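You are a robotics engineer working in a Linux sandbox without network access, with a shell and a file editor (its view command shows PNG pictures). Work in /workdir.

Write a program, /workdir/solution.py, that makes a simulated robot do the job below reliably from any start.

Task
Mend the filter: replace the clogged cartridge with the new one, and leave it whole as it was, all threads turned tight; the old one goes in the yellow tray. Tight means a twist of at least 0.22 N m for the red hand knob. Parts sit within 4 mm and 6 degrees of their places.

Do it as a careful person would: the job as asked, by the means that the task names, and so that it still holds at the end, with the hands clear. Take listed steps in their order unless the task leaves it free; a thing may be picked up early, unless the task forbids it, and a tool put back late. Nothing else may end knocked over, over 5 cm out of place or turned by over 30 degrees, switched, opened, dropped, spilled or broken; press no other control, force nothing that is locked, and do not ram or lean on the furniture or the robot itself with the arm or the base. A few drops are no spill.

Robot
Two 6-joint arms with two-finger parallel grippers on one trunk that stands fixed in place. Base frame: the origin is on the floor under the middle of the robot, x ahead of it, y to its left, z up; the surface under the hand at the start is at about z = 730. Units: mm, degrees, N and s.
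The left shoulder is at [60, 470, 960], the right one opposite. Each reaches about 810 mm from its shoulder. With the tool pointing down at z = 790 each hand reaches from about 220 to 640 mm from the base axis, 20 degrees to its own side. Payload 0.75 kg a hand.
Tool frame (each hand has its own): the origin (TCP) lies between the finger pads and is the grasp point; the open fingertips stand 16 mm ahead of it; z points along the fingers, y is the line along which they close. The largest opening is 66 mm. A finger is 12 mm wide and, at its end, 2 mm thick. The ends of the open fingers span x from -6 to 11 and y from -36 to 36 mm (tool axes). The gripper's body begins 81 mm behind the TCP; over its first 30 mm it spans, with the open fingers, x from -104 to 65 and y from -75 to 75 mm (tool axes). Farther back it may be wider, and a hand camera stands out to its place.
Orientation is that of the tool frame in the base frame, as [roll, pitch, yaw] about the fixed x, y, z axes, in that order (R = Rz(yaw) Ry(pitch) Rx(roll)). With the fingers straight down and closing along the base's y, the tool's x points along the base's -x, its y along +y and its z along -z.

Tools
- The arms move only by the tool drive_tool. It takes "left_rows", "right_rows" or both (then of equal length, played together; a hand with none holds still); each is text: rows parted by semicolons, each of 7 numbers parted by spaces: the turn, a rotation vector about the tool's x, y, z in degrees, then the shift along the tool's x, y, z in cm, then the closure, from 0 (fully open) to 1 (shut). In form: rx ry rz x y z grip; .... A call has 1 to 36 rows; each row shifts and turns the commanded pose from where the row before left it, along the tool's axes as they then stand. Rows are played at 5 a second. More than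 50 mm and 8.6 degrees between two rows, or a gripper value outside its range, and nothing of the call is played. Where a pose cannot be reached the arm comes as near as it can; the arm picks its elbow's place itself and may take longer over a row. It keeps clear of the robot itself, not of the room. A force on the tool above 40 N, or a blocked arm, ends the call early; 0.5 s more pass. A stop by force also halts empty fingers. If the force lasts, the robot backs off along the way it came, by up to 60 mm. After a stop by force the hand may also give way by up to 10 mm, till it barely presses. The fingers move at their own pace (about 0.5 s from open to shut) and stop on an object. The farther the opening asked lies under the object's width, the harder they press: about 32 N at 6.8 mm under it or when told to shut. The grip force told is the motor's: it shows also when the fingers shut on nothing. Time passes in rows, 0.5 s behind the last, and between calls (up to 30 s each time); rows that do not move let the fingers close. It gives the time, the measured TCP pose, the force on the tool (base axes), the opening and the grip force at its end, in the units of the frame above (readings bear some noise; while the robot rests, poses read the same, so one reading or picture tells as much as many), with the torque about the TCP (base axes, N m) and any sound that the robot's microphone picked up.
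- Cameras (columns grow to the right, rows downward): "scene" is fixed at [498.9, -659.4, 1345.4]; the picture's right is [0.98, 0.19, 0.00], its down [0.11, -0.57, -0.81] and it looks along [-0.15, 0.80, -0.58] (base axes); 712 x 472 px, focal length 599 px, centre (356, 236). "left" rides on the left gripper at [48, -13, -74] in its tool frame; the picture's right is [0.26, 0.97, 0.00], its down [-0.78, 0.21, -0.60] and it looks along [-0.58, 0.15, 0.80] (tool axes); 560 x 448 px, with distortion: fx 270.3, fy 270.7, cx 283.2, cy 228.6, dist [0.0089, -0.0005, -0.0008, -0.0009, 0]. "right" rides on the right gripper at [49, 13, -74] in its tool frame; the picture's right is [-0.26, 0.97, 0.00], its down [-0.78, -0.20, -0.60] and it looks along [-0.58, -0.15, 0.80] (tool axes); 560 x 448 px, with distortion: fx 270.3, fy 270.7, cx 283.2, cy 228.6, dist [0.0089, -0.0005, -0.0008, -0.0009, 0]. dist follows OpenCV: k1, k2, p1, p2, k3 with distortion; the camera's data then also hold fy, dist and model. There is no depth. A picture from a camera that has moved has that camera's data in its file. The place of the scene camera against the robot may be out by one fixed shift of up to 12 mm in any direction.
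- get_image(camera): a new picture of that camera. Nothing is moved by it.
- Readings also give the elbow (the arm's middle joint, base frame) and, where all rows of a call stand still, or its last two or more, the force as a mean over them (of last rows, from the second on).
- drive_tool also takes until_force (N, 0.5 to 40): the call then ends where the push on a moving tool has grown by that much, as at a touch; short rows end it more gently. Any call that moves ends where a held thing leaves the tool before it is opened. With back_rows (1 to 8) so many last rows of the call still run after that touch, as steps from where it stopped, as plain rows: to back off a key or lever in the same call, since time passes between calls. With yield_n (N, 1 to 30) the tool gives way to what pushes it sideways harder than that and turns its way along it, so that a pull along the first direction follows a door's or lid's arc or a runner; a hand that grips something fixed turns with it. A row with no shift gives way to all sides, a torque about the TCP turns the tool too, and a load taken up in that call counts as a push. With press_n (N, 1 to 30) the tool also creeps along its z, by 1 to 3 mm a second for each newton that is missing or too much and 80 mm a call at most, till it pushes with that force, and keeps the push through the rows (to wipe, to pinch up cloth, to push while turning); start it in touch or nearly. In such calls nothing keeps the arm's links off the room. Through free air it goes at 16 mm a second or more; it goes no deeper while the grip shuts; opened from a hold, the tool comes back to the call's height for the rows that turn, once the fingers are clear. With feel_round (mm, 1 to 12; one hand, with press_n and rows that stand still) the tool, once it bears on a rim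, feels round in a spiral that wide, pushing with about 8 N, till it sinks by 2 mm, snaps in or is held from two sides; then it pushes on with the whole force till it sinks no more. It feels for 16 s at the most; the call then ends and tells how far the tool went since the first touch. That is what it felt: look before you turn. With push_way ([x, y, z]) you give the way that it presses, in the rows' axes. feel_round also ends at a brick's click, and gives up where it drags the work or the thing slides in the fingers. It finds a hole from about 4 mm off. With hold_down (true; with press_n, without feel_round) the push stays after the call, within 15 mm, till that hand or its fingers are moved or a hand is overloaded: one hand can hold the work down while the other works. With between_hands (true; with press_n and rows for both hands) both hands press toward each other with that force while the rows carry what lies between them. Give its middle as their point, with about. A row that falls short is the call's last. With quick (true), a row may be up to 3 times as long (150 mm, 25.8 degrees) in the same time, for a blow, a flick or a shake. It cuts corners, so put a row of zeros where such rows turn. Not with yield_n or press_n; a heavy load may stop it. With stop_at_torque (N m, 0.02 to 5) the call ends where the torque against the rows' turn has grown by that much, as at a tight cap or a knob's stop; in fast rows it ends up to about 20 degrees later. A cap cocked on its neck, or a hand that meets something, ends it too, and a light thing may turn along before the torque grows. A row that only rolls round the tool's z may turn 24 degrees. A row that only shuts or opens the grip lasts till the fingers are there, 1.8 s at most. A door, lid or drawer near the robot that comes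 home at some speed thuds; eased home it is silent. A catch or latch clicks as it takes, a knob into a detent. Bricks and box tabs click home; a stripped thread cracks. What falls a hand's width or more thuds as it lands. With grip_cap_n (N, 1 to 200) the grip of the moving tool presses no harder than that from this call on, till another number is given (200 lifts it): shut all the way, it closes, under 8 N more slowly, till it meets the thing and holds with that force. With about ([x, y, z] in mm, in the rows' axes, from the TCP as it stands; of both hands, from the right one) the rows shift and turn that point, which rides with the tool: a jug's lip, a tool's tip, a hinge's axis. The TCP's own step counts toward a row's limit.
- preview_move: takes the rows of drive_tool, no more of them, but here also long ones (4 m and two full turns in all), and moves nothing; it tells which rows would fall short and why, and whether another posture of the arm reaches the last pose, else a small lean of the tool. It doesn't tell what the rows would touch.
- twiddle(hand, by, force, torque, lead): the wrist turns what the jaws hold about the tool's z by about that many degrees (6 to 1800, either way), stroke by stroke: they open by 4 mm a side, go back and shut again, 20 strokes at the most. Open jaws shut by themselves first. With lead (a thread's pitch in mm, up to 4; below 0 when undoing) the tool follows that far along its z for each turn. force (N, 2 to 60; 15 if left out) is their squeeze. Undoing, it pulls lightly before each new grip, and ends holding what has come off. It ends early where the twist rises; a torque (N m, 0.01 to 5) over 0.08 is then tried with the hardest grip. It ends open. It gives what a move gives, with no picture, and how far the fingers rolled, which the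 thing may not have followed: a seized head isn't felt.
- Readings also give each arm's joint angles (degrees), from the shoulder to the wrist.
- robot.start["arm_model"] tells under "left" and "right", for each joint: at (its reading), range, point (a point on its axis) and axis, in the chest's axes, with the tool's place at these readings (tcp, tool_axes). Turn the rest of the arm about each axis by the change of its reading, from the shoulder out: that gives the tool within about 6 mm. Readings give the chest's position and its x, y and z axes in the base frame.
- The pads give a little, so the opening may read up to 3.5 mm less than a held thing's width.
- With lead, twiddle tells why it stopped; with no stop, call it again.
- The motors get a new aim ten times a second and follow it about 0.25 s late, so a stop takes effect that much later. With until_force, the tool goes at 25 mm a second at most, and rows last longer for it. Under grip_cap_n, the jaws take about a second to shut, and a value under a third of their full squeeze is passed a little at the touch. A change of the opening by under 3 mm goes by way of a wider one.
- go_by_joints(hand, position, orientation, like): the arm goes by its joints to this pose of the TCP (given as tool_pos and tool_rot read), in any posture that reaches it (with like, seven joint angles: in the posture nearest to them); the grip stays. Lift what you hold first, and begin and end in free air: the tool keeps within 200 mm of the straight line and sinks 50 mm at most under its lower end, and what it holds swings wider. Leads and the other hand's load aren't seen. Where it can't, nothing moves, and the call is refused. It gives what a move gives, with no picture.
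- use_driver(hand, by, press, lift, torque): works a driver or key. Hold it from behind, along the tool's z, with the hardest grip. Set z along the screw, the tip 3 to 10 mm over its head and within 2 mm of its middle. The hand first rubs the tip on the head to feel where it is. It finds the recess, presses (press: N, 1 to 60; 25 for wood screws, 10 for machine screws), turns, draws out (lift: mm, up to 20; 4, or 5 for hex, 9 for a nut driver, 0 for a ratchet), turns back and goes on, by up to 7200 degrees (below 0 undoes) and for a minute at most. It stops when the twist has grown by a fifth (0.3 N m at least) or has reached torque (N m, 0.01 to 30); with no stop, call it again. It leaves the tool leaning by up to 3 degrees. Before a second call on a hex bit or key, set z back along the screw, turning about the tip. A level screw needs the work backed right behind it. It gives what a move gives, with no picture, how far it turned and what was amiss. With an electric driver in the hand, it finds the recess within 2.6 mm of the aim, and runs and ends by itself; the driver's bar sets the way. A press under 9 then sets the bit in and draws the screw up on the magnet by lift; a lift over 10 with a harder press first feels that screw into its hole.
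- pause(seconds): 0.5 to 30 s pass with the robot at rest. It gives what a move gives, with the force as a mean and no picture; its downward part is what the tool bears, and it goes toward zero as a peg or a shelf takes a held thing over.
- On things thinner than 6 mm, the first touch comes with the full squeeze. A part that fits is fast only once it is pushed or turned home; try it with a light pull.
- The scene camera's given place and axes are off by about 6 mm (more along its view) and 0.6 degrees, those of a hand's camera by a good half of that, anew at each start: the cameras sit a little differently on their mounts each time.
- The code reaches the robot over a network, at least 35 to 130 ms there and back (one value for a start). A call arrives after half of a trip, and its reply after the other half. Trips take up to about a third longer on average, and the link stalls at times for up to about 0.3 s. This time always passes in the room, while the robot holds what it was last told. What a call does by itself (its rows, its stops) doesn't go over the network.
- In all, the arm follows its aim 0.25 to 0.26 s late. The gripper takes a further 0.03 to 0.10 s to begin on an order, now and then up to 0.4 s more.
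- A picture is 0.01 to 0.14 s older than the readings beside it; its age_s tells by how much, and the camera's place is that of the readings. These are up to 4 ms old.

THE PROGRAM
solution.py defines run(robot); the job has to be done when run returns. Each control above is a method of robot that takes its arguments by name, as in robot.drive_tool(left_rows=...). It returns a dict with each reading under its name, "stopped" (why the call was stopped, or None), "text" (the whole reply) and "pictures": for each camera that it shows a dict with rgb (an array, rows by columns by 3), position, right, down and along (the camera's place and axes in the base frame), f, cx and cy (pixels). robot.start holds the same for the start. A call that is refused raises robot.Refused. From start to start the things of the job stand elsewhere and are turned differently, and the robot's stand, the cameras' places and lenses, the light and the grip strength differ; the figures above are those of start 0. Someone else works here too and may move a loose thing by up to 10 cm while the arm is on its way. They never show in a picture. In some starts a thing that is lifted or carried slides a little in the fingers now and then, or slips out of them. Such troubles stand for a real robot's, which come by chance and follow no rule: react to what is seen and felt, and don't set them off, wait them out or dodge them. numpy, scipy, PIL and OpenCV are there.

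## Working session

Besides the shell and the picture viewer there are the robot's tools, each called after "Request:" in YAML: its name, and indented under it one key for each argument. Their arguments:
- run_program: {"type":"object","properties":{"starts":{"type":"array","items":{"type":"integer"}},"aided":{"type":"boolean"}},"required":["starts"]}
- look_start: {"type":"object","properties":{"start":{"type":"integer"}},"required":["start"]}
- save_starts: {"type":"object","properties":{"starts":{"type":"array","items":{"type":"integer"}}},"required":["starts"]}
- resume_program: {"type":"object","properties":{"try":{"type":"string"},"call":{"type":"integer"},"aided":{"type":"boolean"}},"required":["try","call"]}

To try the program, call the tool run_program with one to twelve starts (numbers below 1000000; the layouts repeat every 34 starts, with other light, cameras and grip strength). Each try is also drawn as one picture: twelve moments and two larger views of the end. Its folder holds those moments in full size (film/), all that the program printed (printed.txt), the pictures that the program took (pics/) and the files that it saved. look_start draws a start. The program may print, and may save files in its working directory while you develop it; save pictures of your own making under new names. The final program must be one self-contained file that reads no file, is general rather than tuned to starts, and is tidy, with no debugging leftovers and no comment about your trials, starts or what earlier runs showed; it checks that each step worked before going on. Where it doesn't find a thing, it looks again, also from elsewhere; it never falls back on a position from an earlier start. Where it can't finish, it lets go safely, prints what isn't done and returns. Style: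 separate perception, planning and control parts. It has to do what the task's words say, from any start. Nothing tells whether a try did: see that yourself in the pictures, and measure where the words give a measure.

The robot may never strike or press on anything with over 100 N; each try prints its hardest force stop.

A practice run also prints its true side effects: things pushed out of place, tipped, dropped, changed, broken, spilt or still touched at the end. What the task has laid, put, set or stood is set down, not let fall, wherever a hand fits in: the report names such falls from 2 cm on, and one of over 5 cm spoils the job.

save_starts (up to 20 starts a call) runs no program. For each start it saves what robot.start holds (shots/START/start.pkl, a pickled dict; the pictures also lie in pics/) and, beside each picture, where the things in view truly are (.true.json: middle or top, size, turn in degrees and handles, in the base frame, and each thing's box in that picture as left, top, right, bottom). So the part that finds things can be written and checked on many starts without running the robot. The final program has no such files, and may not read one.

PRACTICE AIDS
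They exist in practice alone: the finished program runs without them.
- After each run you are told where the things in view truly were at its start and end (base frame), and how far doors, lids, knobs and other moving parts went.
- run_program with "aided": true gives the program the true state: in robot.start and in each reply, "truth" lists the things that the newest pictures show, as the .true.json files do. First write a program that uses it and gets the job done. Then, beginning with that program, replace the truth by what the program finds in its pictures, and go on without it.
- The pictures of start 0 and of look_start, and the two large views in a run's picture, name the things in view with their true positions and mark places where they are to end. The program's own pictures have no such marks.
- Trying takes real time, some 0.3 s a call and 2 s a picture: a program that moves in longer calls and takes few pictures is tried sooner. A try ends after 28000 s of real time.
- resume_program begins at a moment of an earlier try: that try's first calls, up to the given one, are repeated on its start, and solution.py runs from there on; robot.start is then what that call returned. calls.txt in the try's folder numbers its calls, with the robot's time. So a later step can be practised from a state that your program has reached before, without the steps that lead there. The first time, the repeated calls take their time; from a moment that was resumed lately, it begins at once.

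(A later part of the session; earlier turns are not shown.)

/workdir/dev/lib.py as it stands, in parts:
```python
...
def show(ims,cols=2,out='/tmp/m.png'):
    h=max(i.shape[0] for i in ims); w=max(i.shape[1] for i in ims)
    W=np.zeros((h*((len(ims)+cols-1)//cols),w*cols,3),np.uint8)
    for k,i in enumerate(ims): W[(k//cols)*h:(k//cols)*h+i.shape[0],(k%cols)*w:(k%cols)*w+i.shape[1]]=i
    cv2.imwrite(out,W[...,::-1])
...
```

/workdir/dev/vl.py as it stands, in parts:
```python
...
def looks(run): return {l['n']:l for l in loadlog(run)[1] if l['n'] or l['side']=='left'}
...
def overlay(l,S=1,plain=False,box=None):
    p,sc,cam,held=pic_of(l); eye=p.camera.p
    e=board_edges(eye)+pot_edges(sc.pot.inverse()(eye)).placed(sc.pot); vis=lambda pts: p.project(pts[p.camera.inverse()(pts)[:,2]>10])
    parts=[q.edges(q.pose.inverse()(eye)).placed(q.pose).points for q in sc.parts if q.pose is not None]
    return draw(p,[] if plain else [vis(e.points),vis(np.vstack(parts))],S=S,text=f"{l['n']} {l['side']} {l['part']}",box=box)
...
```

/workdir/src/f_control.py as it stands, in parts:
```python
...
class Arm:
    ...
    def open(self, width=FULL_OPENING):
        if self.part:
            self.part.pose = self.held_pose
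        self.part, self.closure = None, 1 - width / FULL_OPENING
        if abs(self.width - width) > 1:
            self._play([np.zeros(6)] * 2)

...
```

```bash
cd /workdir; cut -c1-200 runs/009_start33/trace.txt | awk '$1<58' | grep "look\|find" | head -30; python3 dev/vl.py 009 3 1.1 4 10 57 64 -64 106
```

```text
0 == find_kit
0   look l 1 b87/140 pl61/66 err[  2.3  -2.2   0.4 -19.2 -11.4  -0.6] pot[-0.2 -0.2] y-0.1 T(0 0 813 y-90 t0) 
0   look r 1 b221/237 pl43/43 err[  1.1  -0.4   2.5 -22.6  -7.3  -2. ] pot[-0.3 -0.2] y-0.0 T(0 0 813 y-90 t0) 
0   find new cartridge True [  49.6 -204.1  784.3] tilt0 y0 T(50 -204 784 y-153 t0)
3   look l 1 b38/58 pl35/36 err[ 0.6 -2.1 -0.8  1.6 -1.6  0.7] pot[-0.6 -0.2] y-0.5 T(0 0 813 y-90 t0) 
3   find knob False [ -0.6  -0.2 885. ] tilt0 y0 T(0 0 885 y-90 t0)
5   look l 1 b200/230 pl58/64 err[ 0.7 -2.7  0.3  1.4 -3.8 -0.3] pot[-0.3  0. ] y0.1 T(0 0 813 y-90 t0) 
5   find knob True [ -0.7   0.1 884.3] tilt0 y1 T(0 0 885 y-90 t0)
7   look l 1 b39/55 pl36/39 err[ 1.2 -2.4 -0.3  1.  -3.6 -0.5] pot[-0.5 -0. ] y0.1 T(0 0 813 y-90 t0) 
7   find knob True [ -1.1  -0.1 885.1] tilt0 y0 T(0 0 885 y-90 t0)
9   look l 1 b30/38 pl30/32 err[ 1.3 -2.3 -0.4  0.8 -4.2 -0.4] pot[-0.6  0.4] y0.1 T(0 0 813 y-90 t0) 
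9   find knob True [ -0.7   0.4 885. ] tilt0 y1 T(0 0 885 y-90 t0)
16   look l 1 b34/34 pl29/29 err[ 1.1 -2.3 -0.5 -0.2 -3.8 -0.5] pot[0.1 0.2] y-0.0 T(0 0 813 y-90 t0) 
16   find knob True [ -1.8  -0.1 884.1] tilt0 y-0 T(0 0 885 y-90 t0)
22   look l 1 b41/41 pl34/36 err[ 1.  -2.3 -0.5 -0.1 -3.7 -0.5] pot[-0.2  0.2] y0.0 T(0 0 813 y-90 t0) 
22   find knob True [ -0.9   0.1 886. ] tilt0 y-56 T(0 0 886 y-146 t0)
30   look l 1 b41/41 pl33/36 err[ 1.  -2.3 -0.5 -0.2 -3.6 -0.6] pot[0. 0.] y0.0 T(0 0 813 y-90 t0) 
30   find knob True [ -2.    0.3 886.1] tilt0 y-92 T(0 0 887 y178 t0)
36   look l 1 b41/44 pl34/36 err[ 1.  -2.3 -0.6 -0.3 -3.6 -0.6] pot[-0.2  0.1] y0.0 T(0 0 813 y-90 t0) 
36   find knob True [ -1.6   0.  887.6] tilt0 y-128 T(0 0 888 y142 t0)
41   look l 1 b42/42 pl35/36 err[ 1.  -2.3 -0.5 -0.2 -3.6 -0.7] pot[-0.2  0.1] y0.0 T(0 0 813 y-90 t0) 
41   find knob True [ -2.1   0.3 888.1] tilt0 y-164 T(0 0 889 y106 t0)
48   look l 1 b41/44 pl35/36 err[ 1.  -2.3 -0.5 -0.3 -3.6 -0.7] pot[-0.1  0. ] y0.0 T(0 0 813 y-90 t0) 
48   find knob True [ -0.4   0.1 890.9] tilt0 y160 T(0 0 890 y70 t0)
57   look l 1 b41/41 pl35/36 err[ 1.  -2.3 -0.5 -0.3 -3.7 -0.7] pot[-0.2  0.2] y0.1 T(0 0 813 y-90 t0) 
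57   find knob True [ -2.2   0.4 890.4] tilt0 y125 T(0 0 892 y35 t0)Traceback (most recent call last):
  File "/workdir/dev/vl.py", line 18, in <module>
    L=looks(sys.argv[1]); show([overlay(L[abs(int(n))],float(sys.argv[3]),n.startswith('-')) for n in sys.argv[4:]],int(sys.argv[2]))
                                        ~^^^^^^^^^^^^^
KeyError: 4
```

View /tmp/m.png

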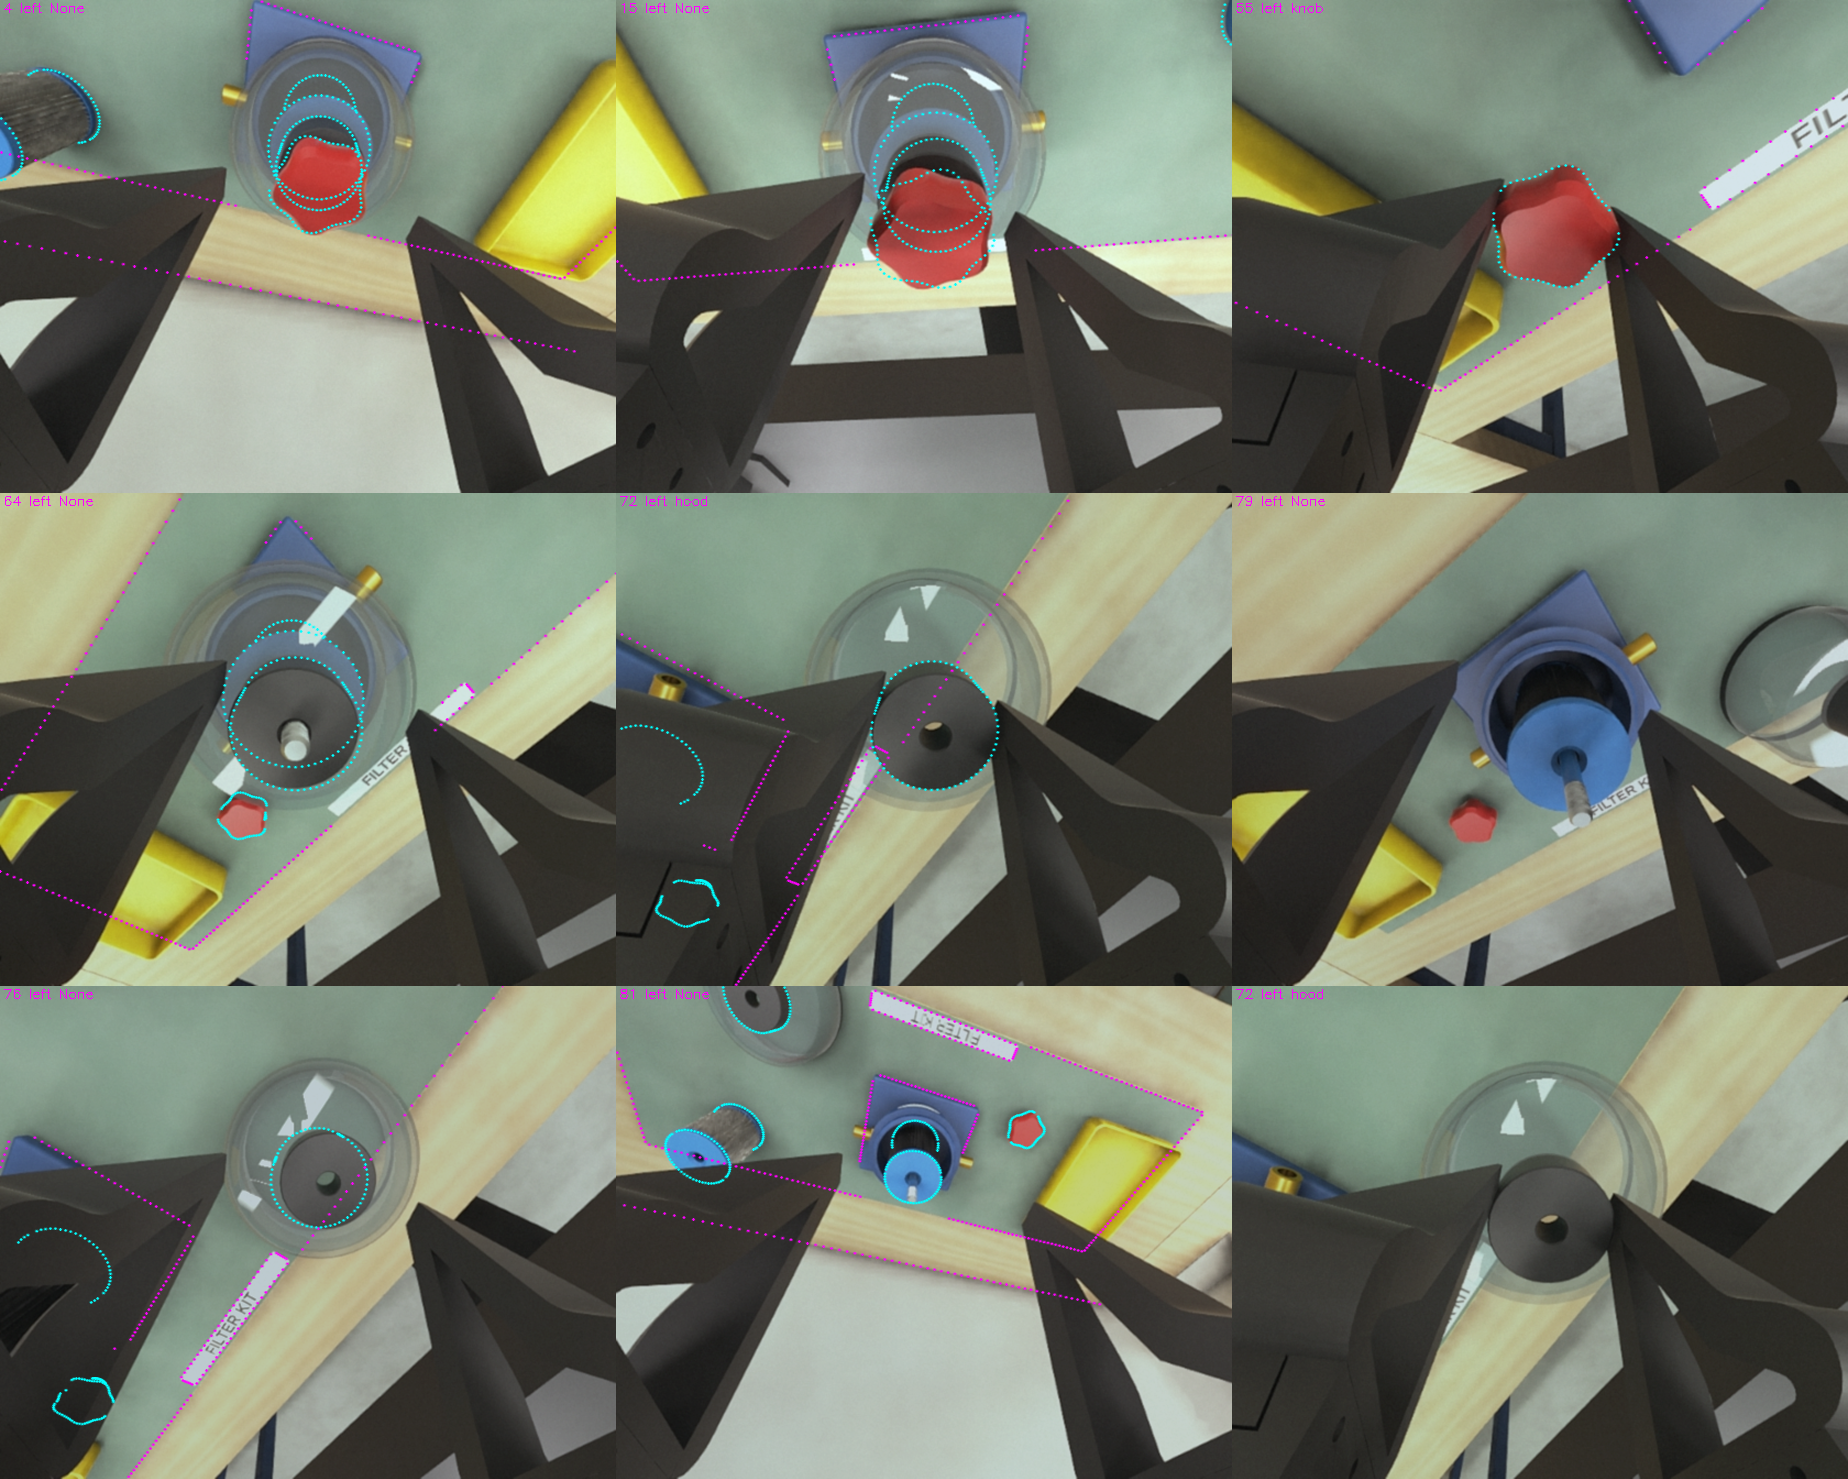

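```bash
cd /workdir; cat > dev/t6.py <<'E'
exec(open('/workdir/dev/vl.py').read().split("if __name__")[0])
L=looks('009'); B=(190,90,390,290)
show([overlay(L[n],3,pl,B) for n,pl in ((3,0),(57,0),(64,0),(3,1),(57,1),(64,1))],3)
E
python3 dev/t6.py
```

```text
(no output)
```

View /tmp/m.png

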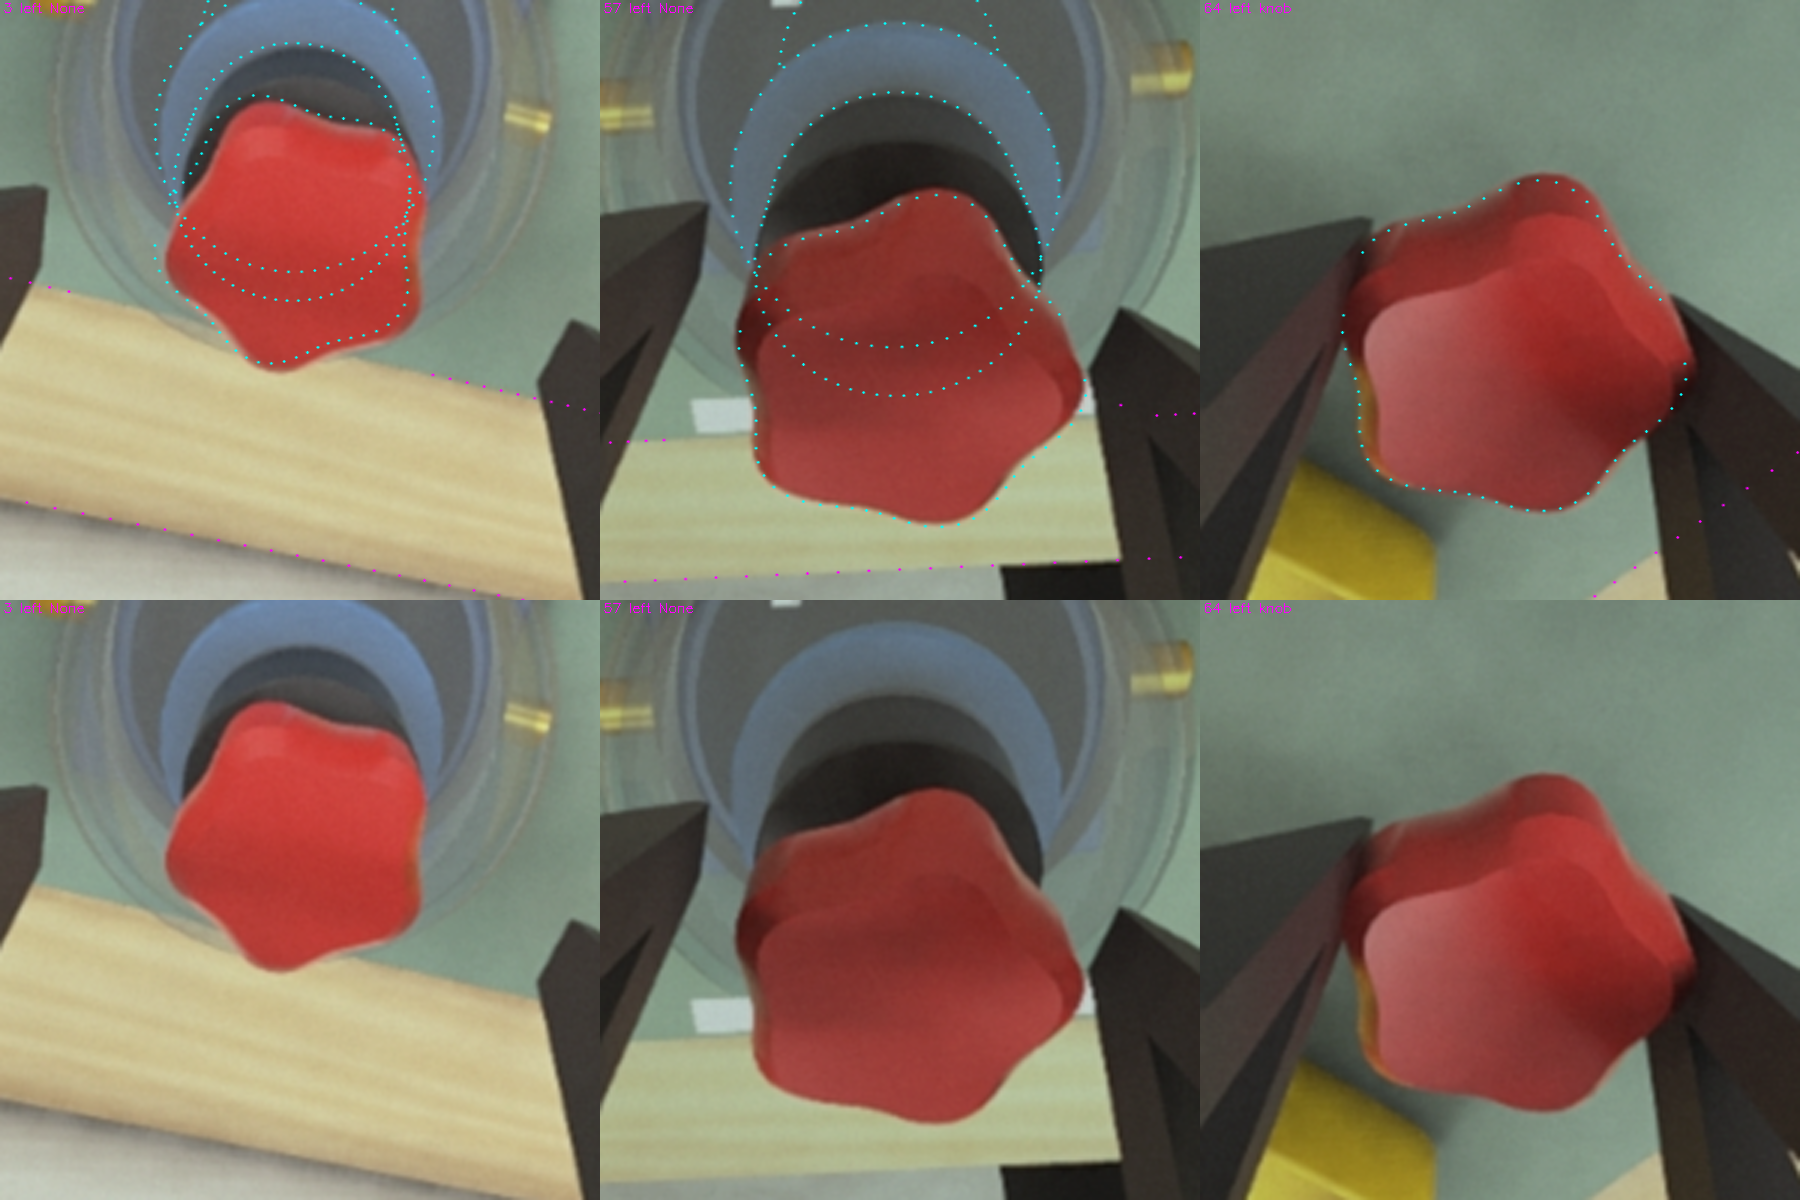

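```bash
cd /workdir && ls . dev runs src && wc -l src/*.py && cat src/a_head.py src/b_vision.py
```

```text
.:
__pycache__
dev
pics
runs
shots
solution.py
src
start0

dev:
e1.py
e2.py
e3.py
e4.py
ed.py
fingers.py
kin.py
lib.py
mk.sh
mock.py
mont.py
rec.py
shape.py
src_old
src_v2
t1.py
t2.py
t3.py
t4.py
t5.py
t6.py
t_start.py
v0.py
v1.py
vl.py
xlib.py

runs:
002_start1
005_start33
006_start33
007_start33
008_start33
009_start33

src:
a_head.py
b_vision.py
c_models.py
d_scene.py
e_plan.py
f_control.py
g_job.py
  152 src/a_head.py
  256 src/b_vision.py
   98 src/c_models.py
  270 src/d_scene.py
  229 src/e_plan.py
  195 src/f_control.py
  263 src/g_job.py
 1463 total
"""Replace the clogged cartridge of the dust filter and close the filter again.

All places are given in the kit frame: its origin lies on the floor under the filter's
stud, x points across the board to the wall, y along the board to the tray, z up.
Units are mm, degrees, N and N m.
"""
from collections import namedtuple

import cv2
import numpy as np
from scipy.linalg import block_diag
from scipy.ndimage import gaussian_filter1d
from scipy.spatial.transform import Rotation

# ======================================================================================
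# Geometry
# ======================================================================================

EX, EY, EZ = np.eye(3)
SWIVEL, SHOULDER, ELBOW, FOREARM, WRIST, ROLL = range(6)


def vec(*values):
    return np.array(values, float)


def norm(v):
    return np.linalg.norm(v, axis=-1)


def unit(v):
    v = np.asarray(v, float)
    return v / (norm(v)[..., None] + 1e-12)


def turn(rotvec):
    return Rotation.from_rotvec(np.asarray(rotvec, float), degrees=True).as_matrix()


def rotvec(matrix):
    return Rotation.from_matrix(matrix).as_rotvec(degrees=True)


def turn_onto(a, b):
    """The smallest rotation that takes direction a to direction b."""
    axis = np.cross(a, b)
    return turn(unit(axis) * np.degrees(np.arctan2(norm(axis), np.dot(a, b))))


def level(angle):
    """The level unit vector at this angle from x."""
    return vec(np.cos(np.radians(angle)), np.sin(np.radians(angle)), 0)


def bearing(v):
    return float(np.degrees(np.arctan2(v[1], v[0])))


def wrapped(angle, period=360):
    return (angle + period / 2) % period - period / 2


def angle_between(a, b):
    return float(np.degrees(np.arctan2(norm(np.cross(a, b)), np.dot(a, b))))


class Pose:
    """A rigid transform; `a @ b` chains two of them, `a(points)` maps points."""

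    def __init__(self, p=(0, 0, 0), R=None):
        self.p = np.array(p, float)
        self.R = np.eye(3) if R is None else np.array(R, float)

    def __matmul__(self, other):
        return Pose(self.p + self.R @ other.p, self.R @ other.R)

    def __call__(self, points):
        return np.asarray(points, float) @ self.R.T + self.p

    @property
    def axis(self):
        return self.R[:, 2]

    def inverse(self):
        return Pose(-self.R.T @ self.p, self.R.T)

    def shifted(self, step):
        return Pose(self.p + step, self.R)

    def nudged(self, twist):
        """Turned about its own origin by twist[:3] and shifted by twist[3:]."""
        return Pose(self.p + twist[3:6], turn(twist[:3]) @ self.R)

    def spun(self, angle):
        """Turned about its own z."""
        return Pose(self.p, self.R @ turn(angle * EZ))

    def twist_to(self, other):
        return np.r_[rotvec(other.R @ self.R.T), other.p - self.p]


class Kinematics:
    """One arm's six joints, from the robot's own arm model, in the base frame."""

    def __init__(self, start, side):
        model = start["arm_model"][side]
        chest = Pose(start["chest position"], np.array(start["chest axes"]).T)
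        self.joints = [i for i, (lo, hi) in enumerate(model["range"]) if hi > lo]
        self.rest = np.array(model["at"], float)[self.joints]
        self.limits = np.array(model["range"], float)[self.joints]
        self.points = chest(model["point"])[self.joints]
        self.axes = unit(np.array(model["axis"])[self.joints] @ chest.R.T)
        tool_axes = Rotation.from_matrix(np.array(model["tool_axes"]).T).as_matrix()
        self.tool = chest @ Pose(model["tcp"], tool_axes)
        self.shoulder = self.points[SHOULDER]

    def chain(self, q):
        """The tool's pose, and each joint's axis and a point on it."""
        R, t, axes, points = np.eye(3), np.zeros(3), [], []
        for Q, axis, point in zip(turn(self.axes * (q - self.rest)[:, None]), self.axes, self.points):
            axes.append(R @ axis)
            points.append(R @ point + t)
            R, t = R @ Q, t + R @ (point - Q @ point)
        return Pose(t, R) @ self.tool, np.array(axes), np.array(points)

    def forward(self, q):
        return self.chain(q)[0]

    def velocities(self, q, point=(0, 0, 0)):
        """The tool's turn and the shift of a point in its frame for one degree of each joint."""
        pose, axes, points = self.chain(q)
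        return pose, np.vstack([axes.T, np.radians(np.cross(axes, pose(point) - points)).T])

    def inverse(self, goal, q):
        """The joint angles near q that come closest to the goal, and by how much they miss it."""
        weight, q = vec(4, 4, 4, 1, 1, 1), q.copy()
        pose, J = self.velocities(q)
        q[ROLL] += rotvec(goal.R @ (turn_onto(pose.axis, goal.axis) @ pose.R).T) @ J[:3, ROLL]
        for _ in range(40):
            pose, J = self.velocities(q)
            error, J = pose.twist_to(goal) * weight, J * weight[:, None]
            step = np.linalg.solve(J.T @ J + np.eye(6) * (0.01 + 0.01 * norm(error)), J.T @ error)
            q, before = q + step * min(1, 15 / (abs(step).max() + 1e-9)), q
            q[:ROLL] = np.clip(q[:ROLL], *self.limits[:ROLL].T)
            if abs(q - before).max() < 2e-3:
                break
        if q[WRIST] < 0:
            q[FOREARM:] = wrapped(q[FOREARM] + 180), -q[WRIST], q[ROLL] + 180
        q[ROLL] = wrapped(q[ROLL])
        return q, float(norm(error))


# ======================================================================================
# Perception: pictures, model edges and fitting
# ======================================================================================

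COLOURS = {
    "board": (122, 141, 127), "wood": (195, 176, 138), "wall": (186, 187, 173),
    "label": (225, 230, 225), "pot": (62, 80, 125), "tray": (225, 220, 65),
    "knob": (195, 60, 55), "cap": (65, 130, 195), "black": (40, 40, 38),
    "neck": (62, 60, 58), "brass": (200, 160, 50),
}


def tone(rgb):
    """Colour as (damped brightness, redness, blueness), little changed by the light."""
    log = np.log(np.asarray(rgb, np.float32) + 10)
    return np.stack([0.35 * log[..., 1], log[..., 0] - log[..., 1], log[..., 2] - log[..., 1]], -1)


TONES = {name: tone(rgb) for name, rgb in COLOURS.items()}
TONES[None] = np.full(3, np.nan, np.float32)


def sample(image, pixels):
    pixels = pixels.astype(np.float32)
    return cv2.remap(image, pixels[..., 0], pixels[..., 1], cv2.INTER_LINEAR, borderMode=cv2.BORDER_REPLICATE)


class Picture:
    """One picture with its lens; `camera` is the camera's pose as far as it is known."""

    def __init__(self, data, gain=1.0):
        self.rgb = np.asarray(data["rgb"], np.float32) * np.float32(gain)
        self.size = vec(*self.rgb.shape[1::-1])
        self.focal = vec(data["f"], data.get("fy", data["f"]))
        self.centre = vec(data["cx"], data["cy"]) - 0.5
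        self.dist = np.array(data.get("dist", np.zeros(5)), float)
        axes = np.column_stack([data["right"], data["down"], data["along"]])
        self.told = Pose(data["position"], Rotation.from_matrix(axes).as_matrix())
        self.camera = self.told
        self.tones = tone(cv2.GaussianBlur(self.rgb, (0, 0), 1.0))
        self.covered = np.zeros(self.rgb.shape[:2], np.uint8)

    def pixels(self, seen):
        """Where points that are given in the camera's frame show."""
        depth = np.maximum(seen[..., 2], 1e-3)
        x, y = seen[..., 0] / depth, seen[..., 1] / depth
        k1, k2, p1, p2 = self.dist[:4]
        r2 = np.minimum(x * x + y * y, 6)
        radial = 1 + r2 * (k1 + k2 * r2)
        bent = np.stack([x * radial + 2 * p1 * x * y + p2 * (r2 + 2 * x * x),
                         y * radial + 2 * p2 * x * y + p1 * (r2 + 2 * y * y)], -1)
        return bent * self.focal + self.centre

    def project(self, points):
        return self.pixels(self.camera.inverse()(points))

    def shows(self, pixels, margin=3):
        inside = ((pixels > margin) & (pixels < self.size - 1 - margin)).all(-1)
        index = np.where(inside[..., None], pixels, 0).round().astype(int)
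        return inside & (self.covered[index[..., 1], index[..., 0]] == 0)

    def hull(self, seen):
        """The outline of a body, given by points in the camera's frame."""
        return cv2.convexHull(np.clip(self.pixels(seen), -3000, 3000).astype(np.int32))

    def cover(self, seen, rim=4):
        """Leaves out the part of the picture that this body hides."""
        hull = self.hull(seen)
        cv2.fillConvexPoly(self.covered, hull, 1)
        cv2.polylines(self.covered, [hull], True, 1, 2 * rim)

    def rays(self, pixels):
        K = np.array([[self.focal[0], 0, self.centre[0]], [0, self.focal[1], self.centre[1]], [0, 0, 1]])
        flat = cv2.undistortPoints(np.asarray(pixels, float).reshape(-1, 1, 2), K, self.dist)[:, 0]
        return np.column_stack([flat, np.ones(len(flat))]) @ self.camera.R.T

    def on_level(self, pixels, z):
        """The points at height z that show at these pixels."""
        rays = self.rays(pixels)
        return self.camera.p + rays * ((z - self.camera.p[2]) / np.minimum(rays[:, 2:], -1e-3))


class Edges:
    """Points on a model's edges: tangent, the way to the inner side, and both sides' tones."""

    def __init__(self, points=(), tangents=EX, inward=EY, inner=None, outer=None):
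        self.points = np.asarray(points, float).reshape(-1, 3)
        parts = [TONES[t] if t is None or isinstance(t, str) else t for t in (inner, outer)]
        self.tangents, self.inward, self.inner, self.outer = (
            np.broadcast_to(part, self.points.shape) for part in (tangents, inward, *parts))

    def _parts(self):
        return self.points, self.tangents, self.inward, self.inner, self.outer

    def __len__(self):
        return len(self.points)

    def __getitem__(self, chosen):
        return Edges(*(part[chosen] for part in self._parts()))

    def __add__(self, other):
        return Edges(*(np.vstack(pair) for pair in zip(self._parts(), other._parts())))

    def placed(self, pose):
        return Edges(pose(self.points), self.tangents @ pose.R.T, self.inward @ pose.R.T, self.inner, self.outer)


def line_edge(a, b, inward, inner, outer, count):
    a, b = np.asarray(a, float), np.asarray(b, float)
    share = (np.arange(count)[:, None] + 0.5) / count
    return Edges(a + share * (b - a), unit(b - a), np.asarray(inward, float), inner, outer)


def behind_cylinder(points, eye, foot, radius, height):
    """Which points an upright cylinder hides from the eye."""
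    way = eye - points
    rise = np.where(abs(way[:, 2]) < 1e-6, 1e-6, way[:, 2])
    span = np.sort(np.clip([(foot[2] + h - points[:, 2]) / rise for h in (0, height)], 0, 1), axis=0)
    offset = points[:, :2] - foot[:2]
    nearest = np.clip(-(offset * way[:, :2]).sum(1) / ((way[:, :2] ** 2).sum(1) + 1e-9), *span)
    return (norm(offset + nearest[:, None] * way[:, :2]) < radius) & (span[1] > span[0])


def edge_frames(picture, edges, to_camera):
    """Each edge point's pixel, its outward normal and tangent there, and whether it is in view."""
    seen = to_camera(edges.points)
    at = picture.pixels(seen)
    along = unit(picture.pixels(to_camera(edges.points + 0.3 * edges.tangents)) - at)
    normal = np.column_stack([-along[:, 1], along[:, 0]])
    inward = picture.pixels(to_camera(edges.points + 0.3 * edges.inward)) - at
    normal *= np.where((normal * inward).sum(1) > 0, -1, 1)[:, None]
    return at, normal, along, (seen[:, 2] > 15) & picture.shows(at)


def edge_score(a, b, inner, outer):
    """How well tones a and b fit the two sides of an edge; an unknown outer side is any other tone."""
    least = np.where(np.isnan(outer[..., 0]), 0.26, 0.12)
    outer = np.where(np.isnan(outer), b, outer)
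    step = inner - outer
    size = np.maximum(norm(step), least)
    strength = ((a - b) * step).sum(-1) / size ** 2
    astray = norm(a - b - strength[..., None] * step) / size
    misfit = np.maximum(norm(a - inner), norm(b - outer)) / (0.17 + 0.25 * size)
    return np.clip(strength, 0, 1.2) * np.exp(-0.5 * ((astray / 0.6) ** 2 + misfit ** 2))


def find_edges(picture, at, normal, along, inner, outer, reach):
    """Searches along each normal; gives the edge's offset in pixels and how well it fits."""
    gap = 4
    steps = np.arange(-reach - 3, reach + 3.01, 0.5)
    line = at[:, None] + steps[:, None] * normal[:, None]
    profile = sum(sample(picture.rgb, line + k * along[:, None]) for k in (-1.2, 0, 1.2)) / 3
    tones = tone(profile)
    score = edge_score(tones[:, :-2 * gap], tones[:, 2 * gap:], inner[:, None], outer[:, None])
    best = (score * np.exp(-0.5 * (steps[gap:-gap] / (1.5 * reach)) ** 2)).argmax(1)
    rows = np.arange(len(at))
    contrast = profile[rows, best] - profile[rows, best + 2 * gap]
    slope = -gaussian_filter1d((profile * contrast[:, None]).sum(2), 1.6, axis=1, order=1, mode="nearest")
    near = abs(np.arange(len(steps)) - (best + gap)[:, None]) <= gap
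    peak = np.clip(np.where(near, slope, -np.inf).argmax(1), 1, len(steps) - 2)
    before, top, after = (slope[rows, peak + k] for k in (-1, 0, 1))
    fine = np.clip(0.5 * (before - after) / np.minimum(before - 2 * top + after, -1e-9), -1, 1)
    return steps[peak] + 0.5 * fine, score[rows, best] * (top >= before) * (top >= after)


class Estimate:
    """A pose with the covariance of its turn and shift."""

    def __init__(self, pose, covariance):
        self.pose, self.covariance = pose, covariance


class Match:
    """How many of a model's edge points were looked for in a picture, and how many agree."""

    def __init__(self, count, tried):
        self.count, self.tried, self.share = count, tried, count / max(tried, 1)


def spread(*deviations):
    return np.diag(np.square(np.array(deviations, float)))


SEARCH_STAGES = ((18, 6), (12, 4), (8, 2), (5, 1), (3, 0.6), (2, 0.4))     # reach and tolerance in pixels


def fit_poses(picture, priors, views, reach=12):
    """Refines several estimates together by one picture; gives them and a Match for each view.

    A view is (model, place): model(eye) gives the edges that show from a point in the model's
    frame, and place(*poses) maps that frame into the camera's.
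    """
    prior = block_diag(*(np.linalg.inv(estimate.covariance) for estimate in priors))
    twist = np.zeros(len(prior))

    def poses(guess):
        return [estimate.pose.nudged(part) for estimate, part in zip(priors, guess.reshape(-1, 6))]

    def misses(guess):
        moved = poses(guess)
        return [((picture.pixels(place(*moved)(points)) - found) * across).sum(1)
                for (_, place), (points, found, across, _) in zip(views, pairs)]

    for search, tolerance in (stage for stage in SEARCH_STAGES if stage[0] <= reach):
        pairs = [pair_edges(picture, model, place(*poses(twist)), search) for model, place in views]
        miss = np.concatenate(misses(twist))
        J = np.column_stack([(np.concatenate(misses(twist + 1e-3 * e)) - miss) / 1e-3 for e in np.eye(len(twist))])
        for _ in range(4):
            weight = 1 / (1 + (miss / tolerance) ** 2)
            information = J.T @ (weight[:, None] * J) + prior
            step = -np.linalg.solve(information, J.T @ (weight * miss) + prior @ twist)
            twist, miss = twist + step, miss + J @ step
    covariance = np.linalg.inv(information)
    estimates = [Estimate(pose, covariance[6 * k:6 * k + 6, 6 * k:6 * k + 6]) for k, pose in enumerate(poses(twist))]
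    return estimates, [Match(int((abs(miss) < 0.8).sum()), pair[3]) for miss, pair in zip(misses(twist), pairs)]


def pair_edges(picture, model, to_camera, reach):
    """A model's points, the pixels where their edges were found, the normals there, and how many were sought."""
    edges = model(to_camera.inverse().p)
    at, normal, along, shown = edge_frames(picture, edges, to_camera)
    edges, at, normal, along = edges[shown], at[shown], normal[shown], along[shown]
    if not len(edges):
        return edges.points, at, normal, 0
    offset, score = find_edges(picture, at, normal, along, edges.inner, edges.outer, reach)
    good = score > 0.2
    return edges.points[good], (at + offset[:, None] * normal)[good], normal[good], len(edges)


def rate_guesses(picture, model, places, gap=4):
    """How well a model's edges agree with the picture at each of many similar places in the camera's frame."""
    middle = places[len(places) // 2]
    edges = model(middle.inverse().p)
    if not len(edges):
        return np.zeros(len(places))
    normal = edge_frames(picture, edges, middle)[1]
    seen = np.array([place(edges.points) for place in places])
    at = picture.pixels(seen)
    score = edge_score(sample(picture.tones, at - gap * normal), sample(picture.tones, at + gap * normal),
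                       edges.inner, edges.outer)
    return (score * (seen[..., 2] > 15) * picture.shows(at)).sum(1)


def fit_pose(picture, model, place, covariance, guesses, reach=8, gap=4):
    """Takes the best of the guesses at one pose and refines it; gives an Estimate and a Match."""
    best = rate_guesses(picture, model, [place(guess) for guess in guesses], gap).argmax() if len(guesses) > 1 else 0
    estimates, matches = fit_poses(picture, [Estimate(guesses[best], covariance)], [(model, place)], reach)
    return estimates[0], matches[0]


def grid(*spans):
    """All combinations of offsets; each span is (largest offset, step). The middle row is zero."""
    axes = [np.arange(-(reach // step), reach // step + 1) * step for reach, step in spans]
    return np.stack(np.meshgrid(*axes, indexing="ij"), -1).reshape(-1, len(spans))
```

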